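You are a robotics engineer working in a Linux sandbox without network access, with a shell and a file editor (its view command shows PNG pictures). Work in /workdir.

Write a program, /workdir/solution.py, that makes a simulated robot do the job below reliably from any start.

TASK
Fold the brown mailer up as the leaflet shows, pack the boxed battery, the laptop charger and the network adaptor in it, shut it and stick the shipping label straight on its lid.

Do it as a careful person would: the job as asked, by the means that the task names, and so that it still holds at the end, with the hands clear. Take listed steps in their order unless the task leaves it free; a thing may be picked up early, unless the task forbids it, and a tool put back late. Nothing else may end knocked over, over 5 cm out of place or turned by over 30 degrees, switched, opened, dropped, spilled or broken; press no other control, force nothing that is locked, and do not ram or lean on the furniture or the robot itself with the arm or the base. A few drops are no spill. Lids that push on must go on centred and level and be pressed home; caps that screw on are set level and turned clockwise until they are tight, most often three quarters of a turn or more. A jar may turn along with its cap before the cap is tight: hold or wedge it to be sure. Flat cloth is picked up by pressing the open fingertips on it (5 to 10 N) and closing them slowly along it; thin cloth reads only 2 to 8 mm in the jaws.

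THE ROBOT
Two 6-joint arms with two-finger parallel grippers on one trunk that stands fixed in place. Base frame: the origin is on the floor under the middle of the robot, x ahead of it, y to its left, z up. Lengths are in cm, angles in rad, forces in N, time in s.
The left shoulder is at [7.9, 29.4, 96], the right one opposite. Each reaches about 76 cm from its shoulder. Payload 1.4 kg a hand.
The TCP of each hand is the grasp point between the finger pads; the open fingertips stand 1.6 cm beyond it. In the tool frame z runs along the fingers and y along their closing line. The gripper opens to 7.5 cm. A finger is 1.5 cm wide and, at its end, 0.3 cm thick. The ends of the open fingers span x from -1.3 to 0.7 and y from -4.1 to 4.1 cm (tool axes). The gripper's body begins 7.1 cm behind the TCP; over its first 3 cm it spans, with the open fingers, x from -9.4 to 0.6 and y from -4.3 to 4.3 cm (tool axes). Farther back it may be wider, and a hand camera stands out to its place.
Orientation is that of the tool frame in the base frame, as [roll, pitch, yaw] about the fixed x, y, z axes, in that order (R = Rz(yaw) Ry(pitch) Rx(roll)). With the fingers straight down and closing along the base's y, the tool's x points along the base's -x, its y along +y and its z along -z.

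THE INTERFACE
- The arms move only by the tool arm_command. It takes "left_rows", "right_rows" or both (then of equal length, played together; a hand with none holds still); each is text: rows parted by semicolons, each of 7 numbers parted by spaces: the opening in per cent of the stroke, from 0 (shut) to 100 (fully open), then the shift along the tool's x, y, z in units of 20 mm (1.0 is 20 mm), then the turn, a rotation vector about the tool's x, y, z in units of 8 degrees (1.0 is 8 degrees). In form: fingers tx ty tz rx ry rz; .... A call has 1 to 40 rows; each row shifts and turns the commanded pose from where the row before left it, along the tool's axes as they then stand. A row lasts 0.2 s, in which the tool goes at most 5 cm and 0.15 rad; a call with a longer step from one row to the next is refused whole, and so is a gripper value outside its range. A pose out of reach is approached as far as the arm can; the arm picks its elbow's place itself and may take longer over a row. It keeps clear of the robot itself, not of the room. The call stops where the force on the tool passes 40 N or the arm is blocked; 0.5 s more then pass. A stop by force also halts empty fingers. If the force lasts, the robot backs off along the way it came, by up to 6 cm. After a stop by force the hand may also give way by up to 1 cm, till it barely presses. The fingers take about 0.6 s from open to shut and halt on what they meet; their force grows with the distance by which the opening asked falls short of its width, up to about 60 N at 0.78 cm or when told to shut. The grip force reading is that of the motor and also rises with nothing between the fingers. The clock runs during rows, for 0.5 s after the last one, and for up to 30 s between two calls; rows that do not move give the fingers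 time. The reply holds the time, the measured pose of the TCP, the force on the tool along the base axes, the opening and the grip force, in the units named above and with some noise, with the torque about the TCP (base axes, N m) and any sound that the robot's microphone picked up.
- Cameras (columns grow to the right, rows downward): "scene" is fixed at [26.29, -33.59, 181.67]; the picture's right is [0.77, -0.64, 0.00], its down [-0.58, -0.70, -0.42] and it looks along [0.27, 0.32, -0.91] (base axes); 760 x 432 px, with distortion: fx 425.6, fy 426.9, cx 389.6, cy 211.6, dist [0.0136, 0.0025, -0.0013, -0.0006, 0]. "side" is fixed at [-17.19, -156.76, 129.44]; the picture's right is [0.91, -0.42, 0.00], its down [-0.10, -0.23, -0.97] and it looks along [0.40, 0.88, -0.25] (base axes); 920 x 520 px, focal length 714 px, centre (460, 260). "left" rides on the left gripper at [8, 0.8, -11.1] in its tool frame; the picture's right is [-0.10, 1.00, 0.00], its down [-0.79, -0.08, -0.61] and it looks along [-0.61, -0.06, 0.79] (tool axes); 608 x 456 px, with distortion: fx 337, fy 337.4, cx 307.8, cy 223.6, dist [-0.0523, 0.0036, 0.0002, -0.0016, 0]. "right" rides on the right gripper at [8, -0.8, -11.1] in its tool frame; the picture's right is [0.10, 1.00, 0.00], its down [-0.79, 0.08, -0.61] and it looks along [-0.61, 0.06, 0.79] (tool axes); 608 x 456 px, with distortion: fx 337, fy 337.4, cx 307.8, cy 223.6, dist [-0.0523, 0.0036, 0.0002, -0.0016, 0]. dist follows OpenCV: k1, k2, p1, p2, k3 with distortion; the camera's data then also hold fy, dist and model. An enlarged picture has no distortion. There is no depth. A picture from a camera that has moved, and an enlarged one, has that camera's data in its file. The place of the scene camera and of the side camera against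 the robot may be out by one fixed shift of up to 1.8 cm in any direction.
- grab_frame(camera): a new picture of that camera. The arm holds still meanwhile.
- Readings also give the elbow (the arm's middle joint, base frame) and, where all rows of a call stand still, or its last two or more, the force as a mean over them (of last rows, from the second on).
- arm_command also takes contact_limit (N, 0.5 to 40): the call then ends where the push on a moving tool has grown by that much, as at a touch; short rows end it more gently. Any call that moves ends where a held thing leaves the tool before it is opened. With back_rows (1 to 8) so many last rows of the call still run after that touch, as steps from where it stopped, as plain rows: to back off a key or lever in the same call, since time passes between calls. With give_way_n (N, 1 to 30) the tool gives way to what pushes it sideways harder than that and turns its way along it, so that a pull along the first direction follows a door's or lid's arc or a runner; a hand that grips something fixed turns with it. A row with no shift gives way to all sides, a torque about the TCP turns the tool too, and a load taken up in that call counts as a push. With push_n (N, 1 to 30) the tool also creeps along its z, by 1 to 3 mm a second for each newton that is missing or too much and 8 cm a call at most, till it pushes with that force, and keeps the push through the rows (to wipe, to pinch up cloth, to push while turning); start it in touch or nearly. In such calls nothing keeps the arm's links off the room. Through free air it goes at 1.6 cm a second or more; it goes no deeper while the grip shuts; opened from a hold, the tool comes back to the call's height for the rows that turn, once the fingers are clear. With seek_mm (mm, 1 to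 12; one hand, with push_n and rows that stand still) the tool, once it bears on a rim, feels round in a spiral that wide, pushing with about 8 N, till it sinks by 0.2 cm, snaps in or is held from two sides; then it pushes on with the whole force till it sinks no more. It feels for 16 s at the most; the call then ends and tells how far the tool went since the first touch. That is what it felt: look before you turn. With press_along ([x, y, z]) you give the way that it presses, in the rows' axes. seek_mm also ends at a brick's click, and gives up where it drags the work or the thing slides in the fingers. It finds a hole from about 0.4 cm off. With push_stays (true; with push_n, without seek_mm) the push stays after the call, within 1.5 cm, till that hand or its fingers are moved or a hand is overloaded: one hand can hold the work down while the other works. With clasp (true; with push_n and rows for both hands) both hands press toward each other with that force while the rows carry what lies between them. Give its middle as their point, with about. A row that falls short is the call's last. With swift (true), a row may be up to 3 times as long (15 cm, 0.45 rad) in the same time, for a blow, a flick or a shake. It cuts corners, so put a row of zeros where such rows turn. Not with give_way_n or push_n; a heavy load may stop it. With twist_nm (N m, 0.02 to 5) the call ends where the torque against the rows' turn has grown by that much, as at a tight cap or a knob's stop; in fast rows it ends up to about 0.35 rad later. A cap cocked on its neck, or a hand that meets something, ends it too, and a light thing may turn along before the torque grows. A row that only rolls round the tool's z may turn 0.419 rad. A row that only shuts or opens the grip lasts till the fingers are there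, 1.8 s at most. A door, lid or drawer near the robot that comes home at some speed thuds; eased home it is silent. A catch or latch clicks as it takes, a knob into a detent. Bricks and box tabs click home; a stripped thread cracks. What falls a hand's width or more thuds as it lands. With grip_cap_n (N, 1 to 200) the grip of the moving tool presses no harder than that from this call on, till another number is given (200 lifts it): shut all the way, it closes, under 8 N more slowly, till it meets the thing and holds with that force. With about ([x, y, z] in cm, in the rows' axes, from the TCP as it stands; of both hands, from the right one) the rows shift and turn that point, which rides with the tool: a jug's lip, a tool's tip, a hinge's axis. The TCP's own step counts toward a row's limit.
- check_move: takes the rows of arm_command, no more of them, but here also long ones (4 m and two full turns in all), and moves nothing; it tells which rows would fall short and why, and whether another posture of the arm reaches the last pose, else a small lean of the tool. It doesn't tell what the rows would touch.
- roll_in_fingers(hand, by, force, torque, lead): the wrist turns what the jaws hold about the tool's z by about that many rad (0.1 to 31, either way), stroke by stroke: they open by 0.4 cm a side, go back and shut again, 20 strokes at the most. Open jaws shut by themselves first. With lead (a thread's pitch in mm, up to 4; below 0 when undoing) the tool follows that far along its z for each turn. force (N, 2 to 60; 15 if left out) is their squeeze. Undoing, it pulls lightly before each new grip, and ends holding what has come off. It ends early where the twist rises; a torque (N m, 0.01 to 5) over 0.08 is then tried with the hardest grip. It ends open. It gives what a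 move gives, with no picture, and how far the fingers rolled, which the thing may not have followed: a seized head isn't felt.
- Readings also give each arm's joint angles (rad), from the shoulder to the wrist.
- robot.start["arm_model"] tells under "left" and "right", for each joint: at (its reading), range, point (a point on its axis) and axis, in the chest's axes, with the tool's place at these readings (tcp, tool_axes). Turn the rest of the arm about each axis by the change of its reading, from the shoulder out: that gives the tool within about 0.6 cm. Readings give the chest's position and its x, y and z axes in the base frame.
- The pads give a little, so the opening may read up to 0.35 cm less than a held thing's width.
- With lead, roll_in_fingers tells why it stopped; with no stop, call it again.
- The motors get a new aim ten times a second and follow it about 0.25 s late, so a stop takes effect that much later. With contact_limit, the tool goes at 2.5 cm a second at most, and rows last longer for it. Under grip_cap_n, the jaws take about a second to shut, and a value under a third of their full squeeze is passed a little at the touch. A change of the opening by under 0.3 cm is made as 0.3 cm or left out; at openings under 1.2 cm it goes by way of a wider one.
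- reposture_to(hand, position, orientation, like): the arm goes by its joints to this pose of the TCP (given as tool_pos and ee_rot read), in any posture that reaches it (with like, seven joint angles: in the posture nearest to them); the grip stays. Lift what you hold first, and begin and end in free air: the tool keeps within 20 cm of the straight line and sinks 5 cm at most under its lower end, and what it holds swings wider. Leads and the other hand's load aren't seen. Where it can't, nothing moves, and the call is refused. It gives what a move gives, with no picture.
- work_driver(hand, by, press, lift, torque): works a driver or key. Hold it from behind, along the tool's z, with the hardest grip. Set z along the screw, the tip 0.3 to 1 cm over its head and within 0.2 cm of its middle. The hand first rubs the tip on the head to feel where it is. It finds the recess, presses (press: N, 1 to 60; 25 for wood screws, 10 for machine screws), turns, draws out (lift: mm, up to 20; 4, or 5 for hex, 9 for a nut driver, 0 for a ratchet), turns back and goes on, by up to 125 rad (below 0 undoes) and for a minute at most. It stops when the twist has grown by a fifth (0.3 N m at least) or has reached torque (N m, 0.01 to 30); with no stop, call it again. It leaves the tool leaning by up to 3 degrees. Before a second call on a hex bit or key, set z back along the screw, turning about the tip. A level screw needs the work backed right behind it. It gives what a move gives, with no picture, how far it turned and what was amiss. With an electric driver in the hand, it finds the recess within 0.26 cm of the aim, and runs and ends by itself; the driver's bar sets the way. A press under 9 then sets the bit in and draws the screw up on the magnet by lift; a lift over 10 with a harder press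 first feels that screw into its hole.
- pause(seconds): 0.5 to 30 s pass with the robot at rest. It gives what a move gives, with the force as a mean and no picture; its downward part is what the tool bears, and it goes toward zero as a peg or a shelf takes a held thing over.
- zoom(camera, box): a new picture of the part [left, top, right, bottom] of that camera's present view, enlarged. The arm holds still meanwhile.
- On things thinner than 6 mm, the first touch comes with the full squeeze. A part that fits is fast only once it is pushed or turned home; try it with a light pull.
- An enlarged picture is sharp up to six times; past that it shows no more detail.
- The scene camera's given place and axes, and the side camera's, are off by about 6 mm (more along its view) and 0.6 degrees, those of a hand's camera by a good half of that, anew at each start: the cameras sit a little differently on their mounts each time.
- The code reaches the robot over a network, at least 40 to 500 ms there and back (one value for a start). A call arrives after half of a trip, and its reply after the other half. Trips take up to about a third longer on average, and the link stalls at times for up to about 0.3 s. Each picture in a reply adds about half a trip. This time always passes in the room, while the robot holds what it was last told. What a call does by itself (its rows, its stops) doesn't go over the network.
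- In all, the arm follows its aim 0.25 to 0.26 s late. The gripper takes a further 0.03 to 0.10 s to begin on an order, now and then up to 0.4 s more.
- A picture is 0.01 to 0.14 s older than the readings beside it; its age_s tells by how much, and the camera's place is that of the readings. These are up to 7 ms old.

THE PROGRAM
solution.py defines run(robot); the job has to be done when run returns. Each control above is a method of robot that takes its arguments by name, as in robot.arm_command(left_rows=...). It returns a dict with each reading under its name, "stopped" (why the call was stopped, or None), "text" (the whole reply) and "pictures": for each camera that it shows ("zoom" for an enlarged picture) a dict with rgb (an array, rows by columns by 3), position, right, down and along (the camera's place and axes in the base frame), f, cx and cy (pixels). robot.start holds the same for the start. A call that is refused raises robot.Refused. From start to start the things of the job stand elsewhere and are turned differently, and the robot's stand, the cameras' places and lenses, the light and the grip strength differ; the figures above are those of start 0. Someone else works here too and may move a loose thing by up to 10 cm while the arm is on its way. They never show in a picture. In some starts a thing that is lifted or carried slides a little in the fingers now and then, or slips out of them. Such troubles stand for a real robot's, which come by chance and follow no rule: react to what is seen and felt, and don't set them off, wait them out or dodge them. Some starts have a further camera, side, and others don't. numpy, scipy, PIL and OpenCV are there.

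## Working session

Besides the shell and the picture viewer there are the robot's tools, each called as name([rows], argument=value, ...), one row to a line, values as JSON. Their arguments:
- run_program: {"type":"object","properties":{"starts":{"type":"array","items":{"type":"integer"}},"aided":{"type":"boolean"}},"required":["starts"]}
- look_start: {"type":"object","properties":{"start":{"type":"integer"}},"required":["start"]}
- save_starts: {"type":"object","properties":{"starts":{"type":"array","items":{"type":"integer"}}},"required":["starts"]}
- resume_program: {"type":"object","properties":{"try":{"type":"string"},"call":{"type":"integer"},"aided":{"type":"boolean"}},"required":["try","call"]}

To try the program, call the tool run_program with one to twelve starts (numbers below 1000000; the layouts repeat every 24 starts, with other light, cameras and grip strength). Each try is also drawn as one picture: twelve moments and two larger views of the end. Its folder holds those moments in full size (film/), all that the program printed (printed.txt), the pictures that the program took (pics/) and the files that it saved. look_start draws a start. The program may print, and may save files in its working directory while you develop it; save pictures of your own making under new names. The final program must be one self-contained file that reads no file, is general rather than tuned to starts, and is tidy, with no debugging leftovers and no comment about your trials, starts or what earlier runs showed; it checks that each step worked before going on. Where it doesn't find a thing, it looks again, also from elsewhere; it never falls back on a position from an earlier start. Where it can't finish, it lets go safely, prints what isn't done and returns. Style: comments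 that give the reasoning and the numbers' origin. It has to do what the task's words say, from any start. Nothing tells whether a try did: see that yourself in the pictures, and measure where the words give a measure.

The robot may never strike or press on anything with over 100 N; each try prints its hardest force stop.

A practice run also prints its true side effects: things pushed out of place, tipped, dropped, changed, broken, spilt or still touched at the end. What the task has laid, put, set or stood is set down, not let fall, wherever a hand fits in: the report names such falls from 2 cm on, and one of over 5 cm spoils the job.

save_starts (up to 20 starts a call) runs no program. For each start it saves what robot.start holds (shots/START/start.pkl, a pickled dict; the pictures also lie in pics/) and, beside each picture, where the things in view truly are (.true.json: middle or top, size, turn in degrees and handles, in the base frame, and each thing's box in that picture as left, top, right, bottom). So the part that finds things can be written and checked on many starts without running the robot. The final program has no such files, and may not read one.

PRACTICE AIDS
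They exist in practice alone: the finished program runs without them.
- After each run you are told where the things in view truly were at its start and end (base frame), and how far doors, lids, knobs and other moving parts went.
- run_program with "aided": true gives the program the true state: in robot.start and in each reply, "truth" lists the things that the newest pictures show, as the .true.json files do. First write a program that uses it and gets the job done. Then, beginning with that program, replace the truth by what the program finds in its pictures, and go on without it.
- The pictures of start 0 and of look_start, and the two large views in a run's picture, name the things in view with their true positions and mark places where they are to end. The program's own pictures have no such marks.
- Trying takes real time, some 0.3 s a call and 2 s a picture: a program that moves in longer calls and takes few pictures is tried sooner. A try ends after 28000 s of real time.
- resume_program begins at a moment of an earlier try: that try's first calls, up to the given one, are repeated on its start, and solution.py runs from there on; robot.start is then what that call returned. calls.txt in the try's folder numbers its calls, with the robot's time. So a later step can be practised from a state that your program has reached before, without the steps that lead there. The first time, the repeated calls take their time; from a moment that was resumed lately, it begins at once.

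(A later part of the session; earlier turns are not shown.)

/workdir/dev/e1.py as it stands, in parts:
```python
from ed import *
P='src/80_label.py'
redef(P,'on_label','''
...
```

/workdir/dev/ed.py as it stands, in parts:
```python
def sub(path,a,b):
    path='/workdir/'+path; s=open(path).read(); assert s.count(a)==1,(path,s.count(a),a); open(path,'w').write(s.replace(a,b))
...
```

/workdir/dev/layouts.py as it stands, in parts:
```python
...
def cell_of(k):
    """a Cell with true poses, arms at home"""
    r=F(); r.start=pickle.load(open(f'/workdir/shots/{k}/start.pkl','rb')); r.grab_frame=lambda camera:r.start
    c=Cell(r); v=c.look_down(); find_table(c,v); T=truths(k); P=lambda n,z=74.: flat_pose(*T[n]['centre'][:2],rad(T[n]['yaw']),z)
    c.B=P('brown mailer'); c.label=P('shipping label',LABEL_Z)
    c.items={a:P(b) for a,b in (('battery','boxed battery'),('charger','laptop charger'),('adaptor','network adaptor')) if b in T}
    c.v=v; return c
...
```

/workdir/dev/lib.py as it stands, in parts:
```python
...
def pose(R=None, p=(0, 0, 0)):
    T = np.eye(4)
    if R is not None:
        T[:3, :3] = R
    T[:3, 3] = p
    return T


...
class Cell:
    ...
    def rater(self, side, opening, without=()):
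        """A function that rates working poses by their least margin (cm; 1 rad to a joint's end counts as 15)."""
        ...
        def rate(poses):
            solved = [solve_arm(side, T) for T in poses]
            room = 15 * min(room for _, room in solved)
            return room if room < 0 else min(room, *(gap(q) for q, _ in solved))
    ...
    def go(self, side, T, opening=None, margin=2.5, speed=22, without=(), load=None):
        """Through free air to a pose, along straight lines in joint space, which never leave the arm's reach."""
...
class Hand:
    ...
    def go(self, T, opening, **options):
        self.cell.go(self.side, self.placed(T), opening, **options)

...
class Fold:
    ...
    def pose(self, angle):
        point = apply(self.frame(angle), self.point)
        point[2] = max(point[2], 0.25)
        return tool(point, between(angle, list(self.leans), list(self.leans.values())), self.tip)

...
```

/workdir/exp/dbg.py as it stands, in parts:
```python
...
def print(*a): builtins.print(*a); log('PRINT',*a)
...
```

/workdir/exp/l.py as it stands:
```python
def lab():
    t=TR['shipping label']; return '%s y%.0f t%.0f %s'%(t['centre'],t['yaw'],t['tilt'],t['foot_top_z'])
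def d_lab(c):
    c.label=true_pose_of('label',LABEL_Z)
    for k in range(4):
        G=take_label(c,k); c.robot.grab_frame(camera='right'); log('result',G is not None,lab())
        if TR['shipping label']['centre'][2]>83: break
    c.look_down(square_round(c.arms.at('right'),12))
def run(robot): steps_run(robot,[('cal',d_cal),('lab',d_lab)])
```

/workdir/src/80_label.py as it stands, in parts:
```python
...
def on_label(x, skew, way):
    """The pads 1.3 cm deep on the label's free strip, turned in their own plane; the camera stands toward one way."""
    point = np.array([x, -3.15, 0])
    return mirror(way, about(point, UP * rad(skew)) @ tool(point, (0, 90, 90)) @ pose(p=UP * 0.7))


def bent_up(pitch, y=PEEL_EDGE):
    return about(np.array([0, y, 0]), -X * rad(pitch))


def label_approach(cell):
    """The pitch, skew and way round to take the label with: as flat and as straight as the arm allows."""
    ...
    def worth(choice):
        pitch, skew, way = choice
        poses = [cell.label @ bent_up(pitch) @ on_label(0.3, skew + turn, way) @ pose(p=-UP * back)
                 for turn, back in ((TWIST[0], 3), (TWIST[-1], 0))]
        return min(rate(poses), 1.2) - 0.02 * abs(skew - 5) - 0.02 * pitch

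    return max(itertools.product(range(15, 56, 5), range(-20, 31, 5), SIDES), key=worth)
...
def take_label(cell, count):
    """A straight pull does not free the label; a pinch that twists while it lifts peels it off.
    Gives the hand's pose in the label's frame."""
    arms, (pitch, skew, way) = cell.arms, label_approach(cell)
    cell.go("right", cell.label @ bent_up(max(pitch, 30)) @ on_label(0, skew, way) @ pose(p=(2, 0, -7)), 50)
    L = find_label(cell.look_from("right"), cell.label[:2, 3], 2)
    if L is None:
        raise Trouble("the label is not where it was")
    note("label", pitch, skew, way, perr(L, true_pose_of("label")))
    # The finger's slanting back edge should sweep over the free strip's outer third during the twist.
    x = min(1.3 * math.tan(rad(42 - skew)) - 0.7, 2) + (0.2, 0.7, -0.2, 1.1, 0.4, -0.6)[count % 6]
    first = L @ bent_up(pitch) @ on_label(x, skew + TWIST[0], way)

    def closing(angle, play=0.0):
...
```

```bash
cd /workdir; cat src/53_items.py; cat src/65_pack.py; cat src/70_close.py; cat dev/ed.py dev/log
```

```text
# ---------------------------------------------------------------------------
# Handling the battery, the charger and the adaptor
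# ---------------------------------------------------------------------------
GRIP_FORCE = 20  # enough for their weight, and gentle on the battery's carton
# The hand's camera sees the whole of an item from here (given in the frame of the grasp).
OVER_GRASP = pose(p=(4, 0, -12))


class Floor:
    """How far each point of the table lies from some parts and balls, seen from above."""

    def __init__(self, cell, parts, balls=()):
        self.table, free = cell.table, np.ones((280, 280), np.uint8)
        for slab, T in parts:
            cv2.fillConvexPoly(free, cv2.convexHull(self.pixels(apply(T, slab.corners))), 0)
        for ball in balls:
            cv2.circle(free, self.pixels(ball).tolist(), math.ceil(2 * ball[3]), 0, -1)
        self.map = cv2.distanceTransform(free, cv2.DIST_L2, 5) / 2

    @staticmethod
    def pixels(points):
        return np.int32(np.clip(np.round((points[..., :2] + (0, 70)) * 2), 0, 279))

    def gap(self, points):
        u, v = self.pixels(points).T
        return float(self.map[v, u].min())

    def inside(self, points):
        """How far points lie from the table's edge."""
        x0, x1, y0, y1 = self.table
        return min((points[..., :2] - (x0, y0)).min(), ((x1, y1) - points[..., :2]).min())


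def rim_of(parts):
    return np.vstack([apply(T, slab.rim) for slab, T in parts])


def other_items(cell, name):
    return [part for other, T in cell.items.items() if other != name for part in item_parts(other, T)]


def same_way_round(T, like):
    return T if T[:3, 0] @ like[:3, 0] > 0 else T @ flat_pose(0, 0, math.pi)


def locate(cell, name):
    """Look for an item where it was, and else all over the table."""
    if name in cell.items:
        last = cell.items.pop(name)
        view = cell.look_down(square_round(last, 22))
        mask_known(cell, view)
        T = find_item(view, name, last[:2, 3], 13)
        if T is not None:
            cell.items[name] = same_way_round(T, last)
            return
    if cell.pinching:
        unpinch(cell)
    look_for(cell, lambda: name in cell.items, lambda view: survey(cell, view, [name]))
    if name not in cell.items:
        raise Trouble("the %s is nowhere to be seen" % name)


def grasps(name):
    """Across the item's middle, with the fingertips 0.7 cm above its underside; a slight lean is best."""
    return [(flat_pose(0, 0, turn) @ tool((0, 0, 0.7), (-lean, 0, 90)), abs(lean - 15) * 0.02)
            for lean in range(-10, 41, 10) for turn in (0, math.pi)]


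def wide_enough(name):
    return min(100, (ITEM_SIZES[name][1] + 2.4) / STROKE)


def pick_options(cell, name, T):
    """(margin, side, grasp) for the ways in which an item that lies at T can be picked up."""
    options = []
    for side in SIDES:
        rate = cell.rater(side, wide_enough(name), [name])
        for G, cost in grasps(name):
            margin = rate([T @ G, shifted(T @ G, UP * 3), T @ G @ OVER_GRASP])
            if margin > 0.6:
                options.append((min(margin, 2.5) - cost, side, G))
    return sorted(options, key=lambda option: -option[0])


def trailing(side, point, way, turn):
    """Shut fingertips at a point, on their way over the table. As far as the reach allows they trail the wrist,
    which is 25.6 cm from them: ahead of it they would dig in."""
    out = (point - SHOULDER[side]) * (1, 1, 0)
    wrist = out + 8 * way
    back = (out - wrist * min(1, 47 / np.linalg.norm(wrist))) / 25.6
    down = math.sqrt(max(1 - back @ back, 0.2))
    return tool(point, frame(back - UP * down, -out) @ rot(UP * rad(turn)))


def nudge(cell, name):
    """Push an item that can't be grasped where it lies a little way toward a place where it can."""
    T, (length, width, _) = cell.items[name], ITEM_SIZES[name]
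    floor, best = Floor(cell, cell.fixtures() + mailer_parts(cell.B, cell.angles)), (0.3, None)
    for heading in np.radians(np.arange(0, 360, 30)):
        way = rot(UP * heading) @ X
        behind = 1 / max(abs(way[0]) / length * 2, abs(way[1]) / width * 2)
        after = T @ pose(p=way * 6)
        rim = rim_of(item_parts(name, after))
        if floor.inside(rim) < 2 or floor.gap(rim) < 1:
            continue
        points = apply(T, [UP * 0.6 - way * (behind + 2.5), UP * 0.6 + way * (6 - behind)])
        nearer = min(np.linalg.norm((T[:3, 3] - s)[:2]) for s in SHOULDER.values()) \
            - min(np.linalg.norm((after[:3, 3] - s)[:2]) for s in SHOULDER.values())
        worth = 0.1 * nearer + max([option[0] for option in pick_options(cell, name, after)], default=0)
        for side, turn in itertools.product(SIDES, (0, 90, -90)):
            poses = [trailing(side, point, T[:3, :3] @ way / 2, turn) for point in points]
            margin = cell.rater(side, 0, [name])([shifted(poses[0], UP * 4), *poses])
            if margin > 0.5 and min(margin, 1.5) + worth > best[0]:
                best = (min(margin, 1.5) + worth, side, poses)
    if best[1] is None:
        raise Trouble("the %s is out of reach" % name)
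    _, side, (start, end) = best
    cell.go(side, shifted(start, UP * 4), 0)
    cell.arms.move(side, [start, end, end, blend(end, start, 0.4), shifted(blend(end, start, 0.4), UP * 4)], 5)
    cell.go_home(side)


def pick_up(cell, name, side, G):
    """Grasp and lift an item, after a last look from close by."""
    arms, last = cell.arms, cell.items[name]
    cell.go(side, last @ G @ OVER_GRASP, wide_enough(name))
    T = find_item(cell.look_from(side), name, last[:2, 3], 4)
    if T is None or np.linalg.norm(same_way_round(T, last) - last) > 2.5:
        raise Trouble("the %s is not where it was" % name)
    cell.items[name] = same_way_round(T, last)
    T = cell.items[name] @ G
    arms.move(side, [T @ pose(p=-UP * 3)], 10)
    push = arms.settle(side)
    arms.move(side, [(T, push)], 6)
    arms.set_opening(side, 0, 7, grip_cap_n=GRIP_FORCE)
    say(Hand(cell, side), "grip " + name)
    if min(abs(arms.width(side) + 0.15 - size) for size in ITEM_SIZES[name][1:]) > 0.5:
        raise Trouble("the %s is not between the fingers" % name)
    cell.holding = side
    del cell.items[name]
    arms.move(side, [shifted(T, UP * 2.8)], 6, carrying=True)


def as_load(name, G):
    return placed(inv(G), np.column_stack([rim_of(item_parts(name, pose()))[::2],
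                                           np.full(len(ITEM_SLABS[name].rim[::2]), ITEM_SIZES[name][2] / 2)]))


def let_go(cell, side, opening):
    cell.holding = None
    cell.arms.set_opening(side, opening)
    cell.arms.move(side, [shifted(cell.arms.aim[side], UP * 9)], 7)


def put_aside(cell, name, busy, wanted):
    """Move an item to a handy place off the busy floor and, if that can be, off the floor that will be wanted."""
    T, options = cell.items[name], pick_options(cell, name, cell.items[name])
    if not options:
        return nudge(cell, name)
    taken = Floor(cell, cell.fixtures() + other_items(cell, name))
    spots = []
    for x, y, yaw in itertools.product(range(24, 62, 3), range(-57, 58, 3), np.radians((0, 45, 90, 135))):
        spot = flat_pose(x, y, yaw, TABLE_Z)
        rim = rim_of(item_parts(name, spot))
        room = min(busy.gap(rim), taken.gap(rim) - 1.5, busy.inside(rim))
        if room > 2:
            spots.append((min(room, 4) + min(wanted.gap(rim), 2) - 0.05 * np.linalg.norm(spot - T), spot))
    for _, spot in sorted(spots, key=lambda spot: -spot[0])[:150]:
        # It has to be easy to pick up again.
        if max([option[0] for option in pick_options(cell, name, spot)], default=0) < 1.8:
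            continue
        for (_, side, G), goal in itertools.product(options[:8], (spot, spot @ flat_pose(0, 0, math.pi))):
            if cell.rater(side, wide_enough(name), [name])([goal @ G, shifted(goal @ G, UP * 9)]) > 1:
                pick_up(cell, name, side, G)
                cell.go(side, shifted(goal @ G, UP * 2.8), margin=1.8, speed=14, load=as_load(name, G))
                cell.arms.move(side, [goal @ G] * 2, 5, carrying=True)
                let_go(cell, side, wide_enough(name))
                cell.items[name] = goal
                return cell.go_home(side)
    raise Trouble("there is no place for the %s" % name)


# ---------------------------------------------------------------------------
# Packing
# ---------------------------------------------------------------------------
UPRIGHT = {"front": 89, "back": 89}
LID_BACK = Fold("lid", "lid", (7, 20.2, 0.55), {0: (-46, 52, 63)}, -24, UPRIGHT)
# Where each item is let go in the mailer's frame (x, y, z, turn): the battery fills the bottom, and the charger
# and the adaptor lie side by side on it. Beside the battery the fingers touch the walls before it is quite down.
BERTHS = {"battery": (0, 0, 0.8, 0), "charger": (-2.6, 0.2, 2.1, 0), "adaptor": (5.3, 0.2, 2.1, 90)}


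def lean_lid_back(cell, hand, count):
    pinch(hand.other)
    first = LID_BACK.pose(cell.angles["lid"] + 15)
    hand.go(shifted(first, (5, -5, 2)), 0)
    hand.move([first])
    hand.move(LID_BACK.sweep((cell.angles["lid"] + 15, 0), (cell.angles["lid"], 0), (-30, 1), (-48 - 8 * count, 1.2)), 8)
    cell.arms.wait(3)
    say(hand, "apex")
    hand.move(LID_BACK.sweep((-48, 1), (-5, 0)), 12)
    cell.angles["lid"] = -20
    hand.leave((5, -6, 2))


def open_wide(cell):
    """The upright lid would be in the way of a hand that reaches into the box."""
    hand = Hand(cell, "right")
    make_room(cell, [("left", on_front_wall(88)), ("right", LID_BACK.pose(-48)), ("right", LID_BACK.pose(15))]
              + [(side, tool((0, 0, 2), (-15, 0, 90))) for side in SIDES], "left")
    fold_until(cell, "open the lid", lambda: cell.angles["lid"] < -11, ["lid", "back"], lambda n: lean_lid_back(cell, hand, n))
    unpinch(cell)


def berth(cell, name, turn=0):
    x, y, z, yaw = BERTHS[name]
    return cell.B @ flat_pose(x, y, rad(yaw + turn), z)


def put_in(cell, name):
    arms, best = cell.arms, (-9, None)
    for (worth, side, G), turn in itertools.product(pick_options(cell, name, cell.items[name]), (0, 180)):
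        T = berth(cell, name, turn) @ G
        # Inside the box the fingers have no room to spare, so the pose is rated from higher up.
        margin = min(cell.rater(side, ITEM_SIZES[name][1] / STROKE, [name])([shifted(T, UP * 3), shifted(T, UP * 9)]) + 1,
                     15 * solve_arm(side, T)[1])
        if margin > 1.1 and min(margin, 2) + worth > best[0]:
            best = (min(margin, 2) + worth, side, G, T)
    if best[1] is None:
        box = Floor(cell, [(block(46, 36, 1), cell.B)])
        return put_aside(cell, name, box, box)
    _, side, G, T = best
    pick_up(cell, name, side, G)
    # The lid leans back, so the way in is straight down from just above the walls.
    above = shifted(T, UP * (9.8 - BERTHS[name][2]) - cell.B[:3, 1] * 0.5)
    cell.go(side, above, margin=1.5, speed=14, load=as_load(name, G))
    push = arms.settle(side, carrying=True) * (1, 1, 0)
    say(Hand(cell, side), "over")
    check_load(cell, name, side, G)
    arms.move(side, [(shifted(T, UP * 6), push), (T, push), (T, push)], 4, carrying=True)
    say(Hand(cell, side), "down")
    if arms.lag(side)[2] < -1.2:
        arms.move(side, [above], 5, carrying=True)
        raise Trouble("the %s did not go in" % name)
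    let_go(cell, side, (ITEM_SIZES[name][1] + (0.35 if name == "battery" else 0.6)) / STROKE)
    cell.packed.append(name)
    check_packed(cell, name, side)
    cell.go_home(side)


def pack(cell, name):
    def attempt(count):
        locate(cell, name)
        put_in(cell, name)

    until(cell, "pack the " + name, lambda: name in cell.packed, attempt, lambda: inspect(cell, []), 8)


# ---------------------------------------------------------------------------
# Leaflet steps 6 to 9: tuck flap and wings are bent, and the lid is shut with
# the wings inside the end walls and the flap inside the front wall
# ---------------------------------------------------------------------------
LID_LEAN = (-63, -1, -90)
FLAP_OVER = Fold("flap", "flap", (4, 27.2, -0.6), {0: (0, 36, -12), 90: (8, 46, -15)}, 22, {**UPRIGHT, "lid": 20})


def on_lid(angle, offset=(0, 0, 0)):
    """Pinching the lid's edge, between its hinge and the wing."""
    return about(np.array([0, 5.03, 7.45]), X * rad(angle)) @ tool(np.add((7.8, 5.05, 12), offset), LID_LEAN)


def lean_lid(hand, angle):
    hand.move([(on_lid(a), -8 * UP) for a in np.linspace(hand.cell.angles["lid"], angle, 5)[1:]], 6)
    hand.cell.angles["lid"] = angle


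def hold_lid(hand):
    unpinch(hand.cell)
    angle = hand.cell.angles["lid"]
    hand.go(on_lid(angle, (9, 0, 1)), 55)
    hand.move([on_lid(angle)], 10)
    hand.set_opening(0, 4, grip_cap_n=200)
    say(hand, "lid")
    if not 0.1 < hand.arms.width(hand.side) < 0.5:
        raise Trouble("the lid is not between the fingers")
    # Bent forward, it will stand about upright by itself.
    lean_lid(hand, 30)


def release_lid(hand):
    hand.move([hand.aim])
    hand.set_opening(45)
    hand.leave((9.5, -0.5, 2))


def fold_flap(cell, hand):
    lean_lid(hand.other, 20)
    first = cell.angles["flap"] - 15
    hand.go(shifted(FLAP_OVER.pose(first), UP * 4), 0, margin=1.5)
    hand.move([FLAP_OVER.pose(first)], 10)
    FLAP_OVER.lead(hand, first, 135, ((0, 45, 90, 140), (0.2, 0.75, 1, 1.3)))
    cell.arms.wait(3)
    say(hand, "apex")
    hand.move(FLAP_OVER.sweep((135, 1), (60, 0)), 10)
    cell.angles["flap"] = 77
    hand.draw_off((3, -3, 2))


def wing_fold(lid):
    return Fold("right wing", "right wing", (14.2, 16.6, -0.6), {0: (-68, 35, -30)}, 11, {**UPRIGHT, "lid": lid})


def fold_wing(cell, hand):
    fold, first = wing_fold(cell.angles["lid"]), min(cell.angles[hand.own("wing")] - 20, 40)
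    hand.go(shifted(fold.pose(first), X * 4), 0, margin=1.5)
    hand.move([fold.pose(first)], 10)
    hand.move(fold.sweep((first, 0), (first + 40, 0.5), (90, 1), (125, 1.5)), 7)
    cell.arms.wait(2)
    say(hand, "apex")
    hand.move(fold.sweep((125, 1), (55, 0)), 10)
    cell.angles[hand.own("wing")] = 70
    hand.leave(X * 5)


def bend_flap_and_wing(cell, hand, count):
    hold_lid(hand.other)
    if cell.angles["flap"] < 60:
        fold_flap(cell, hand)
    lean_lid(hand.other, 0)
    if cell.angles[hand.own("wing")] < 55:
        fold_wing(cell, hand)
    cell.go_home(hand.side)
    release_lid(hand.other)


def bend_second_wing(cell, hand, count):
    pinch(hand.other)
    fold_wing(cell, hand)


def astride_wing(lid, wing, effort=0.0, gap=0.0):
    """One finger on the outside of the wing and one on the back of the lid."""
    frames = panel_frames({**UPRIGHT, "lid": lid, "right wing": wing})
    p, q = apply(frames["right wing"], (13.82, 17.9, -0.2)), apply(frames["lid"], (6.8, 20, -0.3 - gap))
    across, along = unit(q - p), axes(-60, 20, 0)[:, 2]
    along = unit(along - across * (along @ across))
    x = np.cross(across, along)
    push = frames["right wing"][:3, 2] * 2.3 * effort + frames["lid"][:3, 2] * np.interp(lid, (0, 30), (0, 1))
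    return tool((p + q) / 2, frame(along, x * np.sign(x[2]))), push, min(100, np.linalg.norm(q - p) / STROKE)


def astride_flap(lid, front, behind, push):
    """One finger at a point in front of the flap's crease, the other on the lid, some way behind that crease."""
    back = on_panel("lid", (0, 21.68 - behind, -0.2), {**UPRIGHT, "lid": lid})
    d = back - front
    return (tool((front + back) / 2, rot(X * math.atan2(d[2], d[1])) @ axes(-45, 0, 90)), push,
            min(100, np.linalg.norm(d) / STROKE))


def on_flap(lid, flap, beyond):
    return on_panel("flap", (0, 21.68 + beyond, -0.2), {**UPRIGHT, "lid": lid, "flap": flap})


def lid_push(lid, force):
    return panel_frames({**UPRIGHT, "lid": lid})["lid"][:3, 2] * force


# The fingers squeeze the flap in far enough to pass the front wall, then the front one slides off it.
TUCK_START = [astride_flap(lid, on_flap(lid, flap, beyond), behind, (0, -1, -1.5))
              for lid, flap, beyond, behind in ((36, 90, 4.9, 3.6), (36, 105, 4.9, 4), (38, 118, 4.8, 4.2))]
TUCK_HOME = [astride_flap(lid, np.array(front), 4.2, lid_push(lid, force)) for lid, front, force in (
    (48, on_flap(48, 118, 4.6), 3), (58, on_flap(58, 116, 3.8), 4), (66, on_flap(66, 111, 3), 5),
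    (76, (0, -5.1, 8.6), 6), (84, (0, -5.4, 8.8), 7), (90, (0, -5.5, 9), 9))]
OVER_FLAP = one_finger(on_panel("lid", (0, 18.48, -0.2), {**UPRIGHT, "lid": 30}),
                       rot(X * rad(-15)) @ axes(-45, 0, 90), 100, Y)


def shut_lid(cell, hand, count):
    """Both hands guide the wings in; then one holds them so while the other takes the flap."""
    hands, lid = {s: Hand(cell, s) for s in SIDES}, cell.angles["lid"]

    def both(waypoints, speed):
        cell.arms.move_both(lambda s: [hands[s].placed(w) for w in waypoints], speed)

    near, _, opening = astride_wing(lid, 80, 0, 0.8)
    for each in hands.values():
        each.go(shifted(near, (8, 0, 2.4)), opening)
    both([shifted(near, (1.5, 0, 0.45))], 10)
    both([astride_wing(lid, 82, 0.5, 0.6), astride_wing(lid, 98, 1, 0.3)], 4)
    say(hand, "wings")
    both([astride_wing(a, 98, 1) for a in np.linspace(lid, 36, 4)[1:]], 4)
    say(hand, "36")
    hand.move([hand.aim], opening=100)
    hand.move([hand.aim @ pose(p=-UP * 7), shifted(OVER_FLAP, (9, 0, 6)), shifted(OVER_FLAP, (3, 0, 4)), OVER_FLAP])
    hand.move(TUCK_START, 4)
    say(hand, "flap")
    hand.other.move([hand.other.aim], opening=100)
    hand.other.draw_off(hand.other.aim[:3, 2] * -9)
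    hand.move(TUCK_HOME, 4)
    cell.arms.wait(3)
    say(hand, "home")
    cell.angles.update({"lid": 91, "flap": 90, "left wing": 90, "right wing": 90})
    hand.leave(UP * 8)
    cell.go_home(hand.other.side)


def close_up(cell):
    hand = Hand(cell, "right")
    make_room(cell, [("left", on_lid(0, (9, 0, 1))), ("right", FLAP_OVER.pose(0)), ("right", FLAP_OVER.pose(135)),
                     ("right", TUCK_HOME[-1][0]), ("right", on_front_wall(88))] + label_needs(cell)
              + [(side, T) for side in SIDES for T in (shifted(wing_fold(0).pose(-20), X * 4),
                                                       shifted(astride_wing(36, 98)[0], X * 6))], "left")
    fold_until(cell, "bend the tuck flap", {"flap": 60, "right wing": 55}, ["lid"], lambda n: bend_flap_and_wing(cell, hand, n))
    fold_until(cell, "bend the left wing", {"left wing": 55}, ["lid"], lambda n: bend_second_wing(cell, hand.other, n))
    unpinch(cell)
    fold_until(cell, "shut the lid", {"lid": 86}, ["flap", "left wing", "right wing"], lambda n: shut_lid(cell, hand, n))
def sub(path,a,b):
    path='/workdir/'+path; s=open(path).read(); assert s.count(a)==1,(path,s.count(a),a); open(path,'w').write(s.replace(a,b))
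def redef(path,name,text):
    import re
    path='/workdir/'+path; s=open(path).read(); m=re.search(r'^def %s\(.*?(?=^\S|\Z)'%name,s,re.S|re.M) if False else None
    i=s.index('def %s('%name); j=re.search(r'\n\n\n(?=\S)|\Z',s[i:]).start()+i
    open(path,'w').write(s[:i]+text.strip('\n')+(s[j:] if j<len(s) else '\n'))
#!/bin/bash
# log [width] [grep pattern] [run]
cd /workdir; r=${3:-$(ls runs | sort | tail -1 | cut -d_ -f1)}
for d in $(ls -d runs/${r}_* | sort -t t -k3 -n); do echo "## $(basename $d)"; cat $d/log.txt | grep -E -e "${2:-.}" | sed 's/  */ /g; s/\[ /[/g; s/ \]/]/g; s/\. / /g; s/\.\]/]/g' | cut -c1-${1:-200}; done
```

```bash
cd /workdir/dev; cat > /tmp/e.py <<'E'
from ed import *
sub('src/80_label.py','''        return min(rate(poses), 1.2) - 0.02 * abs(skew - 5) - 0.02 * pitch
''','''        return min(rate(poses), 1.2) - 0.02 * abs(skew - 5) - 0.02 * pitch - 0.5 * (way == "left")
''')
sub('src/80_label.py','''    cell.go("right", cell.label @ bent_up(max(pitch, 30)) @ on_label(0, skew, way) @ pose(p=(2, 0, -7)), 50)
''','''    rate = cell.rater("right", 50)
    looks = [cell.label @ bent_up(steep) @ on_label(0, skew, way) @ pose(p=(3, 0, -11)) for steep in range(80, 44, -5)]
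    cell.go("right", max(looks, key=lambda T: min(rate([T]), 1.5)), 50)
''')
E
python3 /tmp/e.py 2>&1 || PYTHONPATH=. python3 /tmp/e.py; cd ..; python3 build.py exp/dbg.py exp/trk.py exp/a.py exp/l.py; cat dev/layouts.py | head -30; cat > /tmp/t.py <<'E'
from layouts import *
for k in range(24):
    c=cell_of(k); print(k,label_approach(c),end='; ')
E
dev/py /tmp/t.py
```

```text
Traceback (most recent call last):
  File "/tmp/e.py", line 1, in <module>
    from ed import *
ModuleNotFoundError: No module named 'ed'
from util import *; from lib import *; import pickle
def truths(k):
    T={}
    for c in ('scene','side','left','right'):
        for t in json.load(open(f'/workdir/shots/{k}/pics/000_{c}.true.json'))['things']: T.setdefault(t['name'],t)
    return T
class F: pass
def cell_of(k):
    """a Cell with true poses, arms at home"""
    r=F(); r.start=pickle.load(open(f'/workdir/shots/{k}/start.pkl','rb')); r.grab_frame=lambda camera:r.start
    c=Cell(r); v=c.look_down(); find_table(c,v); T=truths(k); P=lambda n,z=74.: flat_pose(*T[n]['centre'][:2],rad(T[n]['yaw']),z)
    c.B=P('brown mailer'); c.label=P('shipping label',LABEL_Z)
    c.items={a:P(b) for a,b in (('battery','boxed battery'),('charger','laptop charger'),('adaptor','network adaptor')) if b in T}
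    c.v=v; return c
S=3.0
px=lambda P: np.round(np.stack([(66-P[...,1])*S,(100-P[...,0])*S],-1)).astype(np.int32)
def canvas(c,k):
    im=np.full((int(92*S),int(132*S),3),255,np.uint8); x0,x1,y0,y1=c.table
    cv2.fillConvexPoly(im,px(np.array([(x0,y0),(x1,y0),(x1,y1),(x0,y1)])),(235,215,195))
    for x in range(20,100,10): cv2.line(im,tuple(px(np.array([x,66]))),tuple(px(np.array([x,-66]))),(200,200,200),1)
    for y in range(-60,61,20): cv2.line(im,tuple(px(np.array([0,y]))),tuple(px(np.array([100,y]))),(200,200,200),1)
    for s in SIDES: cv2.circle(im,tuple(px(SHOULDER[s])),int(49*S),(0,160,0),1)
    cv2.putText(im,str(k),(5,20),0,.7,(0,0,0),2); return im
def draw(im,parts,col,fill=True):
    for s,T in parts:
        o=px(apply(T,np.c_[s.outline,np.zeros(len(s.outline))]))
        cv2.fillConvexPoly(im,o,col) if fill else cv2.polylines(im,[o],True,col,1)
def scene(c,k):
    im=canvas(c,k); draw(im,mailer_parts(c.B,{}),(90,150,200)); draw(im,c.leaflet,(160,160,160)); draw(im,feeder_parts(c.label)[:1],(40,40,40)); draw(im,feeder_parts(c.label)[1:],(255,255,255))
    for n,T in c.items.items(): draw(im,item_parts(n,T),{'battery':(255,80,0),'charger':(0,0,0),'adaptor':(0,0,255)}[n])
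0 (15, 10, 'right'); 1 (15, 5, 'left'); 2 (15, 5, 'right'); 3 (30, -20, 'right'); 4 (15, 5, 'right'); 5 (20, 5, 'right'); 6 (15, 5, 'right'); 7 (15, 5, 'right'); 8 (25, 0, 'right'); 9 (20, 5, 'right'); 10 (15, 5, 'right'); 11 (40, -15, 'right'); 12 (15, 5, 'right'); 13 (20, 5, 'right'); 14 (20, 5, 'right'); 15 (35, 5, 'right'); 16 (20, 10, 'left'); 17 (20, -15, 'left'); 18 (50, 5, 'right'); 19 (15, 0, 'right'); 20 (15, 5, 'left'); 21 (15, 5, 'right'); 22 (15, 5, 'left'); 23 (40, 5, 'left'); 
```

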